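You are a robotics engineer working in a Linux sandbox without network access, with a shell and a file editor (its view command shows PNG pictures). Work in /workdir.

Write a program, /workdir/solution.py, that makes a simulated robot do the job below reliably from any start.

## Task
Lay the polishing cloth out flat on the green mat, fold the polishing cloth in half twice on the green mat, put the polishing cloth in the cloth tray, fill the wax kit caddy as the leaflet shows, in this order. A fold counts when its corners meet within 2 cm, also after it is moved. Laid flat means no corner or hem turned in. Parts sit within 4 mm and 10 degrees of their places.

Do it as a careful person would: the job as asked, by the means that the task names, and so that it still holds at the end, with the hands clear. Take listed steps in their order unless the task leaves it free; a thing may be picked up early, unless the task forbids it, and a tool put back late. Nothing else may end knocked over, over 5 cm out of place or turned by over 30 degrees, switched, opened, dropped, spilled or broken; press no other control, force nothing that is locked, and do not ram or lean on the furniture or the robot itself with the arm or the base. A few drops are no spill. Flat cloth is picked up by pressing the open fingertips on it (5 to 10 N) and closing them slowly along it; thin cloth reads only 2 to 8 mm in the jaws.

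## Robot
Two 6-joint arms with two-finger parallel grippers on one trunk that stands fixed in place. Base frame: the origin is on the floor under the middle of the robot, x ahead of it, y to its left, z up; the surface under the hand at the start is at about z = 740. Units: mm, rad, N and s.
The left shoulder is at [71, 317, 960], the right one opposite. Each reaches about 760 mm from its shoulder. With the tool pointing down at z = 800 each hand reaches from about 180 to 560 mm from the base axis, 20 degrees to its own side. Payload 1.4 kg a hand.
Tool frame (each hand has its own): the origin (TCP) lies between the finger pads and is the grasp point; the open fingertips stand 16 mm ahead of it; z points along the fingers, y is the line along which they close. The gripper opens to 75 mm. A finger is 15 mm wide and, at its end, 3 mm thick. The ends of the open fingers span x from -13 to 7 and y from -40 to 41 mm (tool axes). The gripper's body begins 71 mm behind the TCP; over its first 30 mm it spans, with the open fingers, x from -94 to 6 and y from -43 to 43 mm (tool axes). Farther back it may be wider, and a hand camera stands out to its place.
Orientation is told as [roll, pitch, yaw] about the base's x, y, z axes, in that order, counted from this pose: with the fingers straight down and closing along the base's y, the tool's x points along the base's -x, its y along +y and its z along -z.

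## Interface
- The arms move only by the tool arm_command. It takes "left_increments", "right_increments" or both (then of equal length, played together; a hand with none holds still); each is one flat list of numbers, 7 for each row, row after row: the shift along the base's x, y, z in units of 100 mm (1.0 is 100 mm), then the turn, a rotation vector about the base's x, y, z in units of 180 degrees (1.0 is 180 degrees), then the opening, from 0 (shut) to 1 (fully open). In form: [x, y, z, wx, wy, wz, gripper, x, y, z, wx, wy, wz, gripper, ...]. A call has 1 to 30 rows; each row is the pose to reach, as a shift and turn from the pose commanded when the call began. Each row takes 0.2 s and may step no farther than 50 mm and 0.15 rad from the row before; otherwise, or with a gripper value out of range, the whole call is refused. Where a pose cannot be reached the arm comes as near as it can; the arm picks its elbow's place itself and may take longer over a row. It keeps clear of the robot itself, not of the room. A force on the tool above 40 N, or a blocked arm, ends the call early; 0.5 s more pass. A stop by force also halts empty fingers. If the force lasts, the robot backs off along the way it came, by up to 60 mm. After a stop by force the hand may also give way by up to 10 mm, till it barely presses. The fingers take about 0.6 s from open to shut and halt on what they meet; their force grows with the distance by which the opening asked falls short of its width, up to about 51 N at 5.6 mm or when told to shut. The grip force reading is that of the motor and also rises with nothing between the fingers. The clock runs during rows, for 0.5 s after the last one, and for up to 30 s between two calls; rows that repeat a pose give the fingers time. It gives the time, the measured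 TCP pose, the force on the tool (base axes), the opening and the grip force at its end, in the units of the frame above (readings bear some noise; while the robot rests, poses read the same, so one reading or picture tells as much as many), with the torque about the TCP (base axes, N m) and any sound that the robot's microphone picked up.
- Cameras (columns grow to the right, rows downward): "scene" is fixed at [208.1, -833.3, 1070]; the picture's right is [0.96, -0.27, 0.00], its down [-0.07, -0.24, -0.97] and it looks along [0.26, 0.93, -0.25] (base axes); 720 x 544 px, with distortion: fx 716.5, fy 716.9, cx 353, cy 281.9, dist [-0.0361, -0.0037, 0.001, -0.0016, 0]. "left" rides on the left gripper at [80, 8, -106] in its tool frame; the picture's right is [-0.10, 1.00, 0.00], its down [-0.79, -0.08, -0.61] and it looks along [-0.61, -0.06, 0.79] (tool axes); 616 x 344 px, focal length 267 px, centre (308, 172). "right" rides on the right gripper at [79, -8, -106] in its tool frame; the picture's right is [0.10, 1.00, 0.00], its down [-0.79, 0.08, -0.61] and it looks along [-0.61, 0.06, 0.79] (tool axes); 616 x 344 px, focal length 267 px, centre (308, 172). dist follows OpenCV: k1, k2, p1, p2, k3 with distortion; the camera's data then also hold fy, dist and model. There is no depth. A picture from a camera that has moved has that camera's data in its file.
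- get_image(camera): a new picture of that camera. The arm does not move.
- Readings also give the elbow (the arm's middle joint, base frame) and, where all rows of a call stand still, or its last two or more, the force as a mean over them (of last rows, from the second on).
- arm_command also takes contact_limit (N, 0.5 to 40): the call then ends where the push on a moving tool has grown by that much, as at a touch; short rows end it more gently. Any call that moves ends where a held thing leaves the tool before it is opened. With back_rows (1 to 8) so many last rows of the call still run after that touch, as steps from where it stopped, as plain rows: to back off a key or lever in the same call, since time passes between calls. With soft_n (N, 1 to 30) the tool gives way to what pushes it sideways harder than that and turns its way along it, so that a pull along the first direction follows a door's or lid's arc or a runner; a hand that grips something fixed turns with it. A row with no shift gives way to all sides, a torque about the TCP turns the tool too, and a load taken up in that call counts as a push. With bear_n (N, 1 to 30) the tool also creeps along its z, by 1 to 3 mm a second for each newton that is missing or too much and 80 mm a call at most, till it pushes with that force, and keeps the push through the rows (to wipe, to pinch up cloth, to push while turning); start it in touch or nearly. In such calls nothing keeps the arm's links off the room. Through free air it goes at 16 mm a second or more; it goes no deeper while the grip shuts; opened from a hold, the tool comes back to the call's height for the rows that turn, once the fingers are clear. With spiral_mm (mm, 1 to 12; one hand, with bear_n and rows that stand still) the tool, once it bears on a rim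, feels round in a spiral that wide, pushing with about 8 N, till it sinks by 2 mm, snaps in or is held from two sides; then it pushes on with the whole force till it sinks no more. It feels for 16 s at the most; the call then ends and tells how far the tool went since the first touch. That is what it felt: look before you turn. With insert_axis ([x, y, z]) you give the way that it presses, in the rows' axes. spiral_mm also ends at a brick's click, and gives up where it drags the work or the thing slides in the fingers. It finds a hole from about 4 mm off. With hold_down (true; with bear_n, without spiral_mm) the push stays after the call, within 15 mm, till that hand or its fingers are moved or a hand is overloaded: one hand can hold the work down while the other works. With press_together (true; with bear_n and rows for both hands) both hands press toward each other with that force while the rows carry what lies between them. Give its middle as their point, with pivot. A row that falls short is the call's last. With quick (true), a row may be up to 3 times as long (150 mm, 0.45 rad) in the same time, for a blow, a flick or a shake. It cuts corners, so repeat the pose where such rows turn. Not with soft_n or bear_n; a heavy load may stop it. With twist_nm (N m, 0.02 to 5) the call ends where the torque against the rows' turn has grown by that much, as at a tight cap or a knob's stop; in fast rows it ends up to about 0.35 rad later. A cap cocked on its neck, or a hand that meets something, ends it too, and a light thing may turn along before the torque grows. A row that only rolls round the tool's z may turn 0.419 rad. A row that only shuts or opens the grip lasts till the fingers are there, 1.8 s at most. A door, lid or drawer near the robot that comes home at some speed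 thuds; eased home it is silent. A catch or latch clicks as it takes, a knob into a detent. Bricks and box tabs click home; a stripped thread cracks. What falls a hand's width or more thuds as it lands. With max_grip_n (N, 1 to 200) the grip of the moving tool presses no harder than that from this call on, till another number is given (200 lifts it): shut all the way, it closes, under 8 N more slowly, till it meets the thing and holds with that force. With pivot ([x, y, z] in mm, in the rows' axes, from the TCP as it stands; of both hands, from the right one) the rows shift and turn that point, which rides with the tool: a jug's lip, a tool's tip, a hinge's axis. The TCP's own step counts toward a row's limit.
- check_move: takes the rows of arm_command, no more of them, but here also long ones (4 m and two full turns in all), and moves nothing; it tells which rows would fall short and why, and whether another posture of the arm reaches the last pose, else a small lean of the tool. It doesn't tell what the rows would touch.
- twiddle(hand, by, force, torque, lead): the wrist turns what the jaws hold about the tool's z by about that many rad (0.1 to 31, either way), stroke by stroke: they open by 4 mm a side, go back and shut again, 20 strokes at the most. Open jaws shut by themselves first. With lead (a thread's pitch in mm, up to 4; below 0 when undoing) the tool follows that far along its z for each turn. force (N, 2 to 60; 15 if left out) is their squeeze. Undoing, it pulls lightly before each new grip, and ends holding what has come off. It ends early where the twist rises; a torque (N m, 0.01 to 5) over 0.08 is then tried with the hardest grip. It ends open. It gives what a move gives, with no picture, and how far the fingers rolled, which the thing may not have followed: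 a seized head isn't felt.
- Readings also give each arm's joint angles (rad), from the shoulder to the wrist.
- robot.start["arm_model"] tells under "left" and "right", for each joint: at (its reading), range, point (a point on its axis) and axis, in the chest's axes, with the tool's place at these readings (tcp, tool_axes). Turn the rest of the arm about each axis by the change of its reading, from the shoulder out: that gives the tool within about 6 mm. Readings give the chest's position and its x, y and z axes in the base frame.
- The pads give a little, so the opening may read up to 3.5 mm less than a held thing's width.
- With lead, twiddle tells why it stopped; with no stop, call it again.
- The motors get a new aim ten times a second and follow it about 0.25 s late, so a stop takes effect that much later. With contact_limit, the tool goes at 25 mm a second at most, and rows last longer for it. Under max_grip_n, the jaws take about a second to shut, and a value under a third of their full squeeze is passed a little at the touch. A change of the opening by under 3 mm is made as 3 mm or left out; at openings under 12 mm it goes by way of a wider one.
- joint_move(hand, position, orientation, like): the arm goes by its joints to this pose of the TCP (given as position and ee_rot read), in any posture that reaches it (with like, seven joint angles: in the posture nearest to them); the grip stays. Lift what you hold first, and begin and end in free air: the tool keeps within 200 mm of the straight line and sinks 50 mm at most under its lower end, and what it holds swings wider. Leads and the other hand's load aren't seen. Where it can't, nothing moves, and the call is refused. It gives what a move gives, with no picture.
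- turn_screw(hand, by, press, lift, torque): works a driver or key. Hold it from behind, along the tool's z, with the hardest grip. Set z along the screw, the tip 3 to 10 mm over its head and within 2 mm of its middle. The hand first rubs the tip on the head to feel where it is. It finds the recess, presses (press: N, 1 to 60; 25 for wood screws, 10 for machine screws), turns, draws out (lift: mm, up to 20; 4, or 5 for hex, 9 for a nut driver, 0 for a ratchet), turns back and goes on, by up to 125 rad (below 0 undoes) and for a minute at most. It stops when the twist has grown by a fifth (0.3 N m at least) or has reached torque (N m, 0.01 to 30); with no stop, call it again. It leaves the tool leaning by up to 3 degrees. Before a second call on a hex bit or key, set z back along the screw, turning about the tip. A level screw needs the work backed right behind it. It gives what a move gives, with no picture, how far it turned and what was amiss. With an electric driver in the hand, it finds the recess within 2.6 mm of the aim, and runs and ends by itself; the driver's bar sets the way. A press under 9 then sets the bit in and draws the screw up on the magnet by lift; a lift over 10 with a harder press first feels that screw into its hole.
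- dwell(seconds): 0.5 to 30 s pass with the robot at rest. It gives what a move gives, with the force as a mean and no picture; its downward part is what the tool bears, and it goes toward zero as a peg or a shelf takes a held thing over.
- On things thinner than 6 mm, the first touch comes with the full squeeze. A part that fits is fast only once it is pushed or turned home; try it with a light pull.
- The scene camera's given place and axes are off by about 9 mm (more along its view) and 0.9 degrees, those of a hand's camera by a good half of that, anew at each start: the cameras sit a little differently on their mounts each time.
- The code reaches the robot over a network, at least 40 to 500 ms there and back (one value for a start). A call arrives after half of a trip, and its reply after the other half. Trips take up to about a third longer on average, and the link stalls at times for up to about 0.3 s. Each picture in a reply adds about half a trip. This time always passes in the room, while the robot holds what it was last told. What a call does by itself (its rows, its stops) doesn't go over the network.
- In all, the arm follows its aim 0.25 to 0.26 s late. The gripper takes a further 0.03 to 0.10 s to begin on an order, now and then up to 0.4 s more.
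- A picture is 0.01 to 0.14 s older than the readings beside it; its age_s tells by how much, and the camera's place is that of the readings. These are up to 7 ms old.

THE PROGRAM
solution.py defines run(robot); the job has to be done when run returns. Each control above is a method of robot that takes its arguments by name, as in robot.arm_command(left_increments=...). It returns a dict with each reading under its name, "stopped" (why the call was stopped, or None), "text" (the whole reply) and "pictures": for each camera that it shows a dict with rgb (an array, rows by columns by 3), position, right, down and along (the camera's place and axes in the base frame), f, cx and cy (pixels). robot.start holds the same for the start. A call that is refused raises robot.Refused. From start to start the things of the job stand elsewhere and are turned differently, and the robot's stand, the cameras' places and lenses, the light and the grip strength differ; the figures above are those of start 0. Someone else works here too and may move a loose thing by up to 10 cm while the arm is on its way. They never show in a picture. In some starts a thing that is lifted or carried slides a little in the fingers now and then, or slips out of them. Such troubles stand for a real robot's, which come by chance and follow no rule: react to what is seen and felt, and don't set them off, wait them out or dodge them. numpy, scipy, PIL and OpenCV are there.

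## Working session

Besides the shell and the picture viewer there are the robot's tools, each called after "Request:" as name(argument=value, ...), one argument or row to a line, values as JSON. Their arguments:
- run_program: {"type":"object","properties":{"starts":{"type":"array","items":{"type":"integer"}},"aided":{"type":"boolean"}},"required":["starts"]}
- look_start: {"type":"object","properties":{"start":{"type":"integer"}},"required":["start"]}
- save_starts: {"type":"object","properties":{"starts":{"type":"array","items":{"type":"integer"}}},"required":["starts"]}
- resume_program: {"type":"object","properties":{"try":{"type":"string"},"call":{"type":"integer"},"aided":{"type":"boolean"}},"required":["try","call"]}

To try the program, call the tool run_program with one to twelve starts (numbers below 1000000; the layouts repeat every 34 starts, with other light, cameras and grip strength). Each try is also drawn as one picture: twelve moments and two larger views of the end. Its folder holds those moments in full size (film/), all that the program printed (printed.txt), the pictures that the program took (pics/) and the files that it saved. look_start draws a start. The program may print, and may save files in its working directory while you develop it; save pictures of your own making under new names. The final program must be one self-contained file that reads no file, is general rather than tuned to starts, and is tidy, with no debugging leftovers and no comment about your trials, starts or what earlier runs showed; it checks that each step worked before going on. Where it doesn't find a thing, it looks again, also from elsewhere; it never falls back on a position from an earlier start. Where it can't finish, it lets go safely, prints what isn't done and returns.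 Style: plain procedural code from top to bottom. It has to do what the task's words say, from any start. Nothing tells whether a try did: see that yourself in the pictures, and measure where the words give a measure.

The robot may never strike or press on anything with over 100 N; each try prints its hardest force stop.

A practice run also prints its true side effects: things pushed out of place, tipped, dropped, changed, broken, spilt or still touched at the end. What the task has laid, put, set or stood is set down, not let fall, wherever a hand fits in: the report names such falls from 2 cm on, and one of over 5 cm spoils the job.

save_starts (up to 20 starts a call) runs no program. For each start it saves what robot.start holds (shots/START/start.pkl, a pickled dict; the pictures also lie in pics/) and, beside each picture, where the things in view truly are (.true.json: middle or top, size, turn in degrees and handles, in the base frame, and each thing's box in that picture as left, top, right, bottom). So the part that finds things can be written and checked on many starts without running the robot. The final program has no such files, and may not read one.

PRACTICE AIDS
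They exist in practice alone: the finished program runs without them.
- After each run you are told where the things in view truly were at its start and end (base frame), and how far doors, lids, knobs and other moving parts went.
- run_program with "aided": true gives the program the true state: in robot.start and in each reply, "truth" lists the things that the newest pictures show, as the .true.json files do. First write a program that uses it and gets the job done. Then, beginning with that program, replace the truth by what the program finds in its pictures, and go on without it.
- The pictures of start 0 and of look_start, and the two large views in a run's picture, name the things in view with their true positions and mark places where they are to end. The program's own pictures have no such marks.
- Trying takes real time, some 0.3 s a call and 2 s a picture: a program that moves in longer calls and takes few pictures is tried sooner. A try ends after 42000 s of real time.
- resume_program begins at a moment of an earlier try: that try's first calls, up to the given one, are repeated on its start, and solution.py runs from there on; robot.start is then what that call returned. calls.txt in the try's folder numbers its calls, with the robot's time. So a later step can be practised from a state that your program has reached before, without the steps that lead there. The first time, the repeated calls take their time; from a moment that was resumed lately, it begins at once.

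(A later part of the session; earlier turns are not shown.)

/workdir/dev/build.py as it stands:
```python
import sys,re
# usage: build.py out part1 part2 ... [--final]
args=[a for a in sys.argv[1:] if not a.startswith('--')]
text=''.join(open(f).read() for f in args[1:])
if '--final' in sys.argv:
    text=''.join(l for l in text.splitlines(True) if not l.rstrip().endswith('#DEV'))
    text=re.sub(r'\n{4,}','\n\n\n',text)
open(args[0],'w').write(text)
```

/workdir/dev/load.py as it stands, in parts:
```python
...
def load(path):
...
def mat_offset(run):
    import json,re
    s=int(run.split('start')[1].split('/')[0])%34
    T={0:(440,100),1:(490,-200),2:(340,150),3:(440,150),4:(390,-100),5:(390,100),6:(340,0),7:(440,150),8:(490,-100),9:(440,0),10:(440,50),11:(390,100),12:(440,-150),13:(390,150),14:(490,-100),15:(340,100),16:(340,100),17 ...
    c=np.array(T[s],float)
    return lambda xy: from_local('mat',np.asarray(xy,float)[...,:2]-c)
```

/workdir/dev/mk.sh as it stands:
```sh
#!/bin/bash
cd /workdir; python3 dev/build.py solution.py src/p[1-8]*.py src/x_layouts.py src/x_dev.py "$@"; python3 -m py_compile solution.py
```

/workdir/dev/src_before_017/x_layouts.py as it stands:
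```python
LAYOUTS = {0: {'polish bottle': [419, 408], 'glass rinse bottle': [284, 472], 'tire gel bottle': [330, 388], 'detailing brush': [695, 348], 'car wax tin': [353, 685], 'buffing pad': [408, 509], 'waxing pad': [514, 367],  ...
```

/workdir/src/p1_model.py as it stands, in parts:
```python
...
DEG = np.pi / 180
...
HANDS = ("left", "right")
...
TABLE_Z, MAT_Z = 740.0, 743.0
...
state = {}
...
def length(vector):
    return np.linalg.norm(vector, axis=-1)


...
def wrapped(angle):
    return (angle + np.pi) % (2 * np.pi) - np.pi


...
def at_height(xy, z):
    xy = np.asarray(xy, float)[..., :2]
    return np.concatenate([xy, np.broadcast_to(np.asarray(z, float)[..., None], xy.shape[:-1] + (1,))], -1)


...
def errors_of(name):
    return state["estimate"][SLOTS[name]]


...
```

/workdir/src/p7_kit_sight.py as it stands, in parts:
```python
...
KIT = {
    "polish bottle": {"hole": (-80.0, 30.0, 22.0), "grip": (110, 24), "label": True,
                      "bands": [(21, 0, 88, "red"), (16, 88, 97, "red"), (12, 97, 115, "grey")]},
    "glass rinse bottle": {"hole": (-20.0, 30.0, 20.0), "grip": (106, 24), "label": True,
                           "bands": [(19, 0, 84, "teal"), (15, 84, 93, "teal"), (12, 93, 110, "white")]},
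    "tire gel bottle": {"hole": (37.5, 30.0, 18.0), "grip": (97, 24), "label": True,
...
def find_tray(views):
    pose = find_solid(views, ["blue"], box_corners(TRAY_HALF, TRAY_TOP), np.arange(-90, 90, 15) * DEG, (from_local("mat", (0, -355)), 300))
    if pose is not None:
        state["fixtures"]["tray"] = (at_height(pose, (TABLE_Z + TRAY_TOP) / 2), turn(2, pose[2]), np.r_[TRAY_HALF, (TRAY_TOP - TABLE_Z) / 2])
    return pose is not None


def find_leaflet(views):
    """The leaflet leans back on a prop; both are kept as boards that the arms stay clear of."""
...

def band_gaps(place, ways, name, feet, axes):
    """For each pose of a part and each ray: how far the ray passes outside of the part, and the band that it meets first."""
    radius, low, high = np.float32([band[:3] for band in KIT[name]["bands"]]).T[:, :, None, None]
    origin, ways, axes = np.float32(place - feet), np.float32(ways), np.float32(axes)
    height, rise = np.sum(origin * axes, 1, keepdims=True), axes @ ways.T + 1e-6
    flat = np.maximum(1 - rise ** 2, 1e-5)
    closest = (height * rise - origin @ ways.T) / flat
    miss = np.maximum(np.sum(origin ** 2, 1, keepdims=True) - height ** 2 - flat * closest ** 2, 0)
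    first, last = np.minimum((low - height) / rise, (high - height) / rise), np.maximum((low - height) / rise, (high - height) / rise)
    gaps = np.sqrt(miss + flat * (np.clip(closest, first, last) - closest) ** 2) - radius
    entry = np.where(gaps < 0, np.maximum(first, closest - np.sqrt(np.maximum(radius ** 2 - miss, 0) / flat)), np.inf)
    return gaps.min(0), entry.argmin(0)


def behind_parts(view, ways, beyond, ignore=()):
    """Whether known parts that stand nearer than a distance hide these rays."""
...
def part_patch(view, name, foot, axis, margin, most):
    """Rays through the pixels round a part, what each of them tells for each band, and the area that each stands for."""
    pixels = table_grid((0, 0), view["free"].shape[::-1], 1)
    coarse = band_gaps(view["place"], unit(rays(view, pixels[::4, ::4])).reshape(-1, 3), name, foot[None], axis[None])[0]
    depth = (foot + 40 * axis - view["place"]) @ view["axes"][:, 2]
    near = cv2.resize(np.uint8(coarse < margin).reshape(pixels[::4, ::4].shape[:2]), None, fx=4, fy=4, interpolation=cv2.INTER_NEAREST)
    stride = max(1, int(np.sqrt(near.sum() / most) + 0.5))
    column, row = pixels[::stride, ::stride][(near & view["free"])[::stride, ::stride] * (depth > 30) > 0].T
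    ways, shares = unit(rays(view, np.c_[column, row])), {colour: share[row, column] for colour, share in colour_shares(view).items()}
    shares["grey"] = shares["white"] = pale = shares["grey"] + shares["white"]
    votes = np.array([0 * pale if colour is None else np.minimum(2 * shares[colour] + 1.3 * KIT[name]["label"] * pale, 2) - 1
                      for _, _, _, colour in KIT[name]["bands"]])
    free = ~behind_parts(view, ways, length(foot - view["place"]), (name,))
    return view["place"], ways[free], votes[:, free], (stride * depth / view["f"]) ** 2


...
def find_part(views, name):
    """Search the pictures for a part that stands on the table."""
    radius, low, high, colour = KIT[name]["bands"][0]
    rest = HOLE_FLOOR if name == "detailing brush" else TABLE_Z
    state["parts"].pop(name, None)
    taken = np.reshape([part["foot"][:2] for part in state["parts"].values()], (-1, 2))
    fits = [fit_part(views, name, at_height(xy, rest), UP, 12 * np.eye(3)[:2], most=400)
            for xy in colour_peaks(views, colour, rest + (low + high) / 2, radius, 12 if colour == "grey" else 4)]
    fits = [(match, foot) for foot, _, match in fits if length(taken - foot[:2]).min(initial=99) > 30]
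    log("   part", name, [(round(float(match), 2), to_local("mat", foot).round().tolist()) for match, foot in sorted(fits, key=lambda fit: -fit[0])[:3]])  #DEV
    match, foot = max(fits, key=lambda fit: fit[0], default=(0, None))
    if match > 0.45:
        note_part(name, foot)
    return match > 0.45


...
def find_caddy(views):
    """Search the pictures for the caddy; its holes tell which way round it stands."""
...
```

View /workdir/view/m.png

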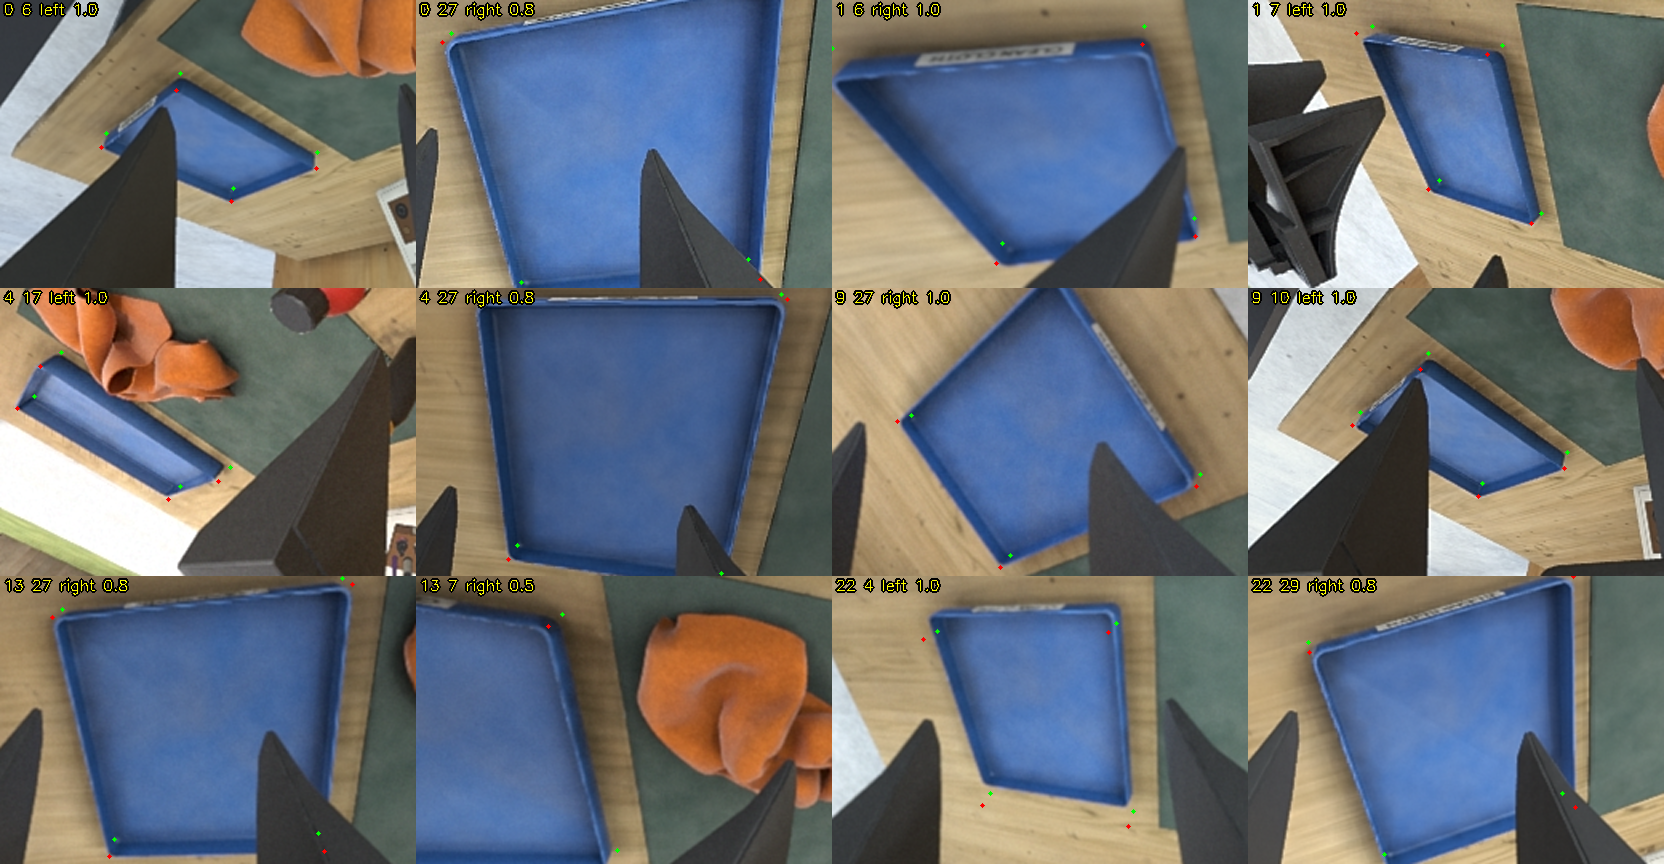

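```bash
cd /workdir; python3 - <<'E'
p='/workdir/src/p7_kit_sight.py'; s=open(p).read()
old=s[s.index('    shares["grey"] = shares["white"] = pale'):s.index('    free = ~behind_parts(view, ways, length(foot')]
new='''    pale = shares["grey"] + shares["white"]
    shares.update(grey=pale - 0.5 * shares["white"], white=pale)
    votes = np.array([0 * pale if colour is None else np.maximum(2 * shares[colour], 0.95 * KIT[name]["label"] * pale) - 1
                      for _, _, _, colour in KIT[name]["bands"]])
'''
s=s.replace(old,new)
old='''    fits = [(match, foot) for foot, _, match in fits if length(taken - foot[:2]).min(initial=99) > 30]
'''
new='''    fits = [(match, foot) for foot, _, match in fits if length(taken - foot[:2]).min(initial=99) > 30 and not under_leaflet(foot)]
'''
s=s.replace(old,new)
old='''def band_gaps('''
new='''def under_leaflet(point):
    """Whether a point lies under the leaflet or behind it, where its drawings of the parts seem to be."""
    centre, axes, half = state["fixtures"]["leaflet"]
    return abs((point - centre) @ axes[:, 1]) < half[1] and (at_height(point, TABLE_Z) - centre) @ axes[:, 0] > -12


def band_gaps('''
s=s.replace(old,new)
open(p,'w').write(s)
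E
cd dev; cat > t25.py <<'E'
from load import *
import sys
def lg(*w):
    if 'part' in w[0] and '-v' not in sys.argv: global last; last=w[2]
    elif 'solid' in w[0]: print(*w)
S.log=lg
for s in [int(a) for a in sys.argv[1:] if a[0]!='-']:
    V=load(f'011_start{s}'); L=S.LAYOUTS[s]; conv=mat_offset(f'011_start{s}')
    state.update(parts={},fixtures={},seated=[],wood={h:np.array([.19,.35,5.]) for h in HANDS})
    vs=[v for v in V if v.get('tag')=='parts']; t=time.time()
    print('START',s)
    find_leaflet(vs+[v for v in V if v.get('tag')=='leaflet']); find_tray([v for v in V if v.get('tag')=='tray'])
    out=[]
    for name in ("polish bottle","glass rinse bottle","detailing brush","car wax tin","tire gel bottle","waxing pad","buffing pad"):
        ok=find_part(vs,name); out.append(f"{name[:5]} {[m for m,_ in last[:2]]} {length(state['parts'][name]['foot'][:2]-conv(np.array(L[name]))) if ok else -1:.0f}")
    print('  ',' | '.join(out))
    ok=find_caddy(vs); print('      caddy',ok,errors_of('caddy')[:2]-conv(np.array(L['wax kit caddy'])),wrapped(errors_of('caddy')[2]-L['caddy yaw']*DEG-errors_of('mat')[2])/DEG)
E
./mk.sh; (python3 t25.py 0 1 2 4 9 10 > /tmp/a.txt 2>&1 & python3 t25.py 13 14 22 24 27 29 > /tmp/b.txt 2>&1; wait); cat /tmp/a.txt /tmp/b.txt
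```

```text
START 0
   solid ['white', 'grey'] [351.5 -31.3] yaw 17.5 match 0.89 area 4.94
   solid ['blue'] [  -5.5 -373.6] yaw -90.3 match 0.94 area 1.81
   polis [0.64, 0.0] 4 | glass [0.63] 3 | detai [0.77, 0.76] 2 | car w [0.82, -0.07] 2 | tire  [0.43] -1 | waxin [0.71] 1 | buffi [0.72, 0.38] 1
   solid ['brown'] [167.1 443.4] yaw 46.5 match 1.06 area 3.01
      caddy True [2.5 0.5] 0.4198094180535142
START 1
   solid ['white', 'grey'] [411.2  67.9] yaw 3.7 match 0.82 area 8.43
   solid ['blue'] [  -6.9 -370.8] yaw -89.7 match 1.00 area 1.86
   polis [0.46] 2 | glass [0.57] 2 | detai [0.89] 3 | car w [0.93, 0.06] 1 | tire  [0.4] -1 | waxin [0.68] 1 | buffi [0.79, 0.33] 1
   solid ['brown'] [105.5 377.8] yaw 84.3 match 0.85 area 5.51
      caddy True [2.5 0.9] 0.02293765006719379
START 2
   solid ['white', 'grey'] [336.7 -60. ] yaw -3.0 match 0.84 area 3.54
   solid ['blue'] [  -1.4 -366.8] yaw -86.1 match 0.97 area 1.78
   polis [0.64] 1 | glass [0.69] 4 | detai [0.87, 0.84] 9 | car w [0.84, -0.07] 2 | tire  [0.59, 0.15] 5 | waxin [0.77, 0.76] 3 | buffi [0.82, 0.26] 5
   solid ['brown'] [180.6 415.5] yaw 23.6 match 0.85 area 5.12
      caddy True [3.8 2.2] -0.5048647045849359
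START 4
   solid ['white', 'grey'] [397.3  17. ] yaw 0.5 match 0.82 area 7.46
   solid ['blue'] [   2.2 -356.8] yaw -1.1 match 1.14 area 2.02
   polis [0.56] 1 | glass [0.42] -1 | detai [0.81] 2 | car w [0.69, 0.19] 2 | tire  [0.52] 1 | waxin [] -1 | buffi [0.27, 0.14] -1
   solid ['brown'] [143.7 419.7] yaw 102.7 match 1.03 area 4.73
      caddy True [1.2 3.3] 0.04625978433802918
START 9
   solid ['white', 'grey'] [471.5 -19.3] yaw 21.4 match 0.92 area 2.59
   solid ['blue'] [   7.6 -354.2] yaw -0.4 match 1.10 area 1.78
   polis [0.74, 0.61] 7 | glass [0.65, -0.02] 2 | detai [0.92, -0.43] 4 | car w [0.91, 0.45] 1 | tire  [0.49, 0.0] 1 | waxin [0.81, 0.3] 1 | buffi [0.79, 0.48] 1
   solid ['brown'] [163.9 386.5] yaw 9.8 match 1.03 area 4.86
      caddy True [1.1 0.3] 0.26799179434223774
START 10
   solid ['white', 'grey'] [369.8 -51.4] yaw -8.2 match 0.87 area 4.66
   solid ['blue'] [   1.6 -356.1] yaw -0.4 match 1.15 area 1.82
   polis [0.63] 1 | glass [0.67] 1 | detai [0.91] 2 | car w [0.29, 0.18] -1 | tire  [0.68, -0.08] 1 | waxin [0.64] 2 | buffi [0.24, 0.16] -1
   solid ['brown'] [195.7 417.5] yaw 162.2 match 0.55 area 3.74
      caddy True [2.  0.9] -0.1862479708018588
START 13
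   solid ['white', 'grey'] [429.4 -71.8] yaw 30.0 match 0.77 area 2.42
   solid ['blue'] [   2.6 -359.9] yaw -0.4 match 1.10 area 1.80
   polis [0.42, 0.4] -1 | glass [0.77] 3 | detai [0.92] 6 | car w [0.94, 0.41] 1 | tire  [0.47, -0.48] 3 | waxin [0.23] -1 | buffi [0.78, 0.42] 4
   solid ['brown'] [130.5 455.9] yaw 66.6 match 0.97 area 3.86
      caddy True [-0.6  1.9] -0.1703152513308541
START 14
   solid ['white', 'grey'] [390.1 121.4] yaw 2.4 match 0.84 area 7.83
   solid ['blue'] [  -3.1 -341.7] yaw -93.0 match 0.93 area 1.85
   polis [0.55] 2 | glass [0.52] 1 | detai [0.82, 0.79] 4 | car w [0.59, -0.04] 1 | tire  [0.48, -1.0] 0 | waxin [0.85] 2 | buffi [0.87, 0.48] 0
   solid ['brown'] [ 97.2 418.1] yaw 10.4 match 0.90 area 3.91
      caddy True [1.2 0.2] 0.7692238507960459
START 22
   solid ['white', 'grey'] [475.1  82.3] yaw 33.6 match 0.80 area 3.75
   solid ['blue'] [   6.9 -355.2] yaw 0.1 match 1.12 area 1.74
   polis [0.52] 1 | glass [0.69] 2 | detai [0.77, -0.14] 5 | car w [0.9, 0.29] 3 | tire  [0.31, 0.0] -1 | waxin [0.74, 0.41] 5 | buffi [0.76, 0.42] 3
   solid ['brown'] [ 86.4 349.9] yaw 96.5 match 0.72 area 5.05
      caddy True [1.4 0.9] 0.32709767975356807
START 24
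   solid ['white', 'grey'] [409.2 104.1] yaw -6.3 match 0.80 area 3.85
   solid ['blue'] [   9.2 -354.6] yaw -0.5 match 1.12 area 1.86
   polis [0.57, 0.0] 3 | glass [0.59] 3 | detai [0.85] 5 | car w [0.12, -0.07] -1 | tire  [0.44, 0.06] -1 | waxin [0.73] 2 | buffi [0.82, 0.35] 1
   solid ['brown'] [103.1 478.4] yaw 87.6 match 0.93 area 4.24
      caddy True [3.3 1.4] -0.30277330342993386
START 27
   solid ['white', 'grey'] [359.6 -69.1] yaw -6.2 match 0.89 area 3.85
   solid ['blue'] [   1.8 -356.2] yaw -1.3 match 1.15 area 2.00
   polis [0.47] 2 | glass [0.71] 0 | detai [0.85, 0.85] 4 | car w [0.22, -0.07] -1 | tire  [0.53, -0.21] 2 | waxin [0.76] 1 | buffi [0.84, 0.31] 1
   solid ['brown'] [176.7 469.9] yaw 55.3 match 0.92 area 5.12
      caddy True [1.  0.9] 0.43919650451021897
START 29
   solid ['white', 'grey'] [338.4 -72.2] yaw 11.6 match 0.84 area 4.18
   solid ['blue'] [  -0.9 -367.3] yaw 94.0 match 0.97 area 1.72
   polis [0.54] 0 | glass [0.56, -0.06] 0 | detai [0.91, 0.88] 4 | car w [0.46, 0.39] 1 | tire  [0.41] -1 | waxin [0.42] -1 | buffi [0.78, 0.24] 2
   solid ['brown'] [157.3 449.3] yaw 66.8 match 1.06 area 5.67
      caddy True [3.7 0.1] 0.13647839871426737
```

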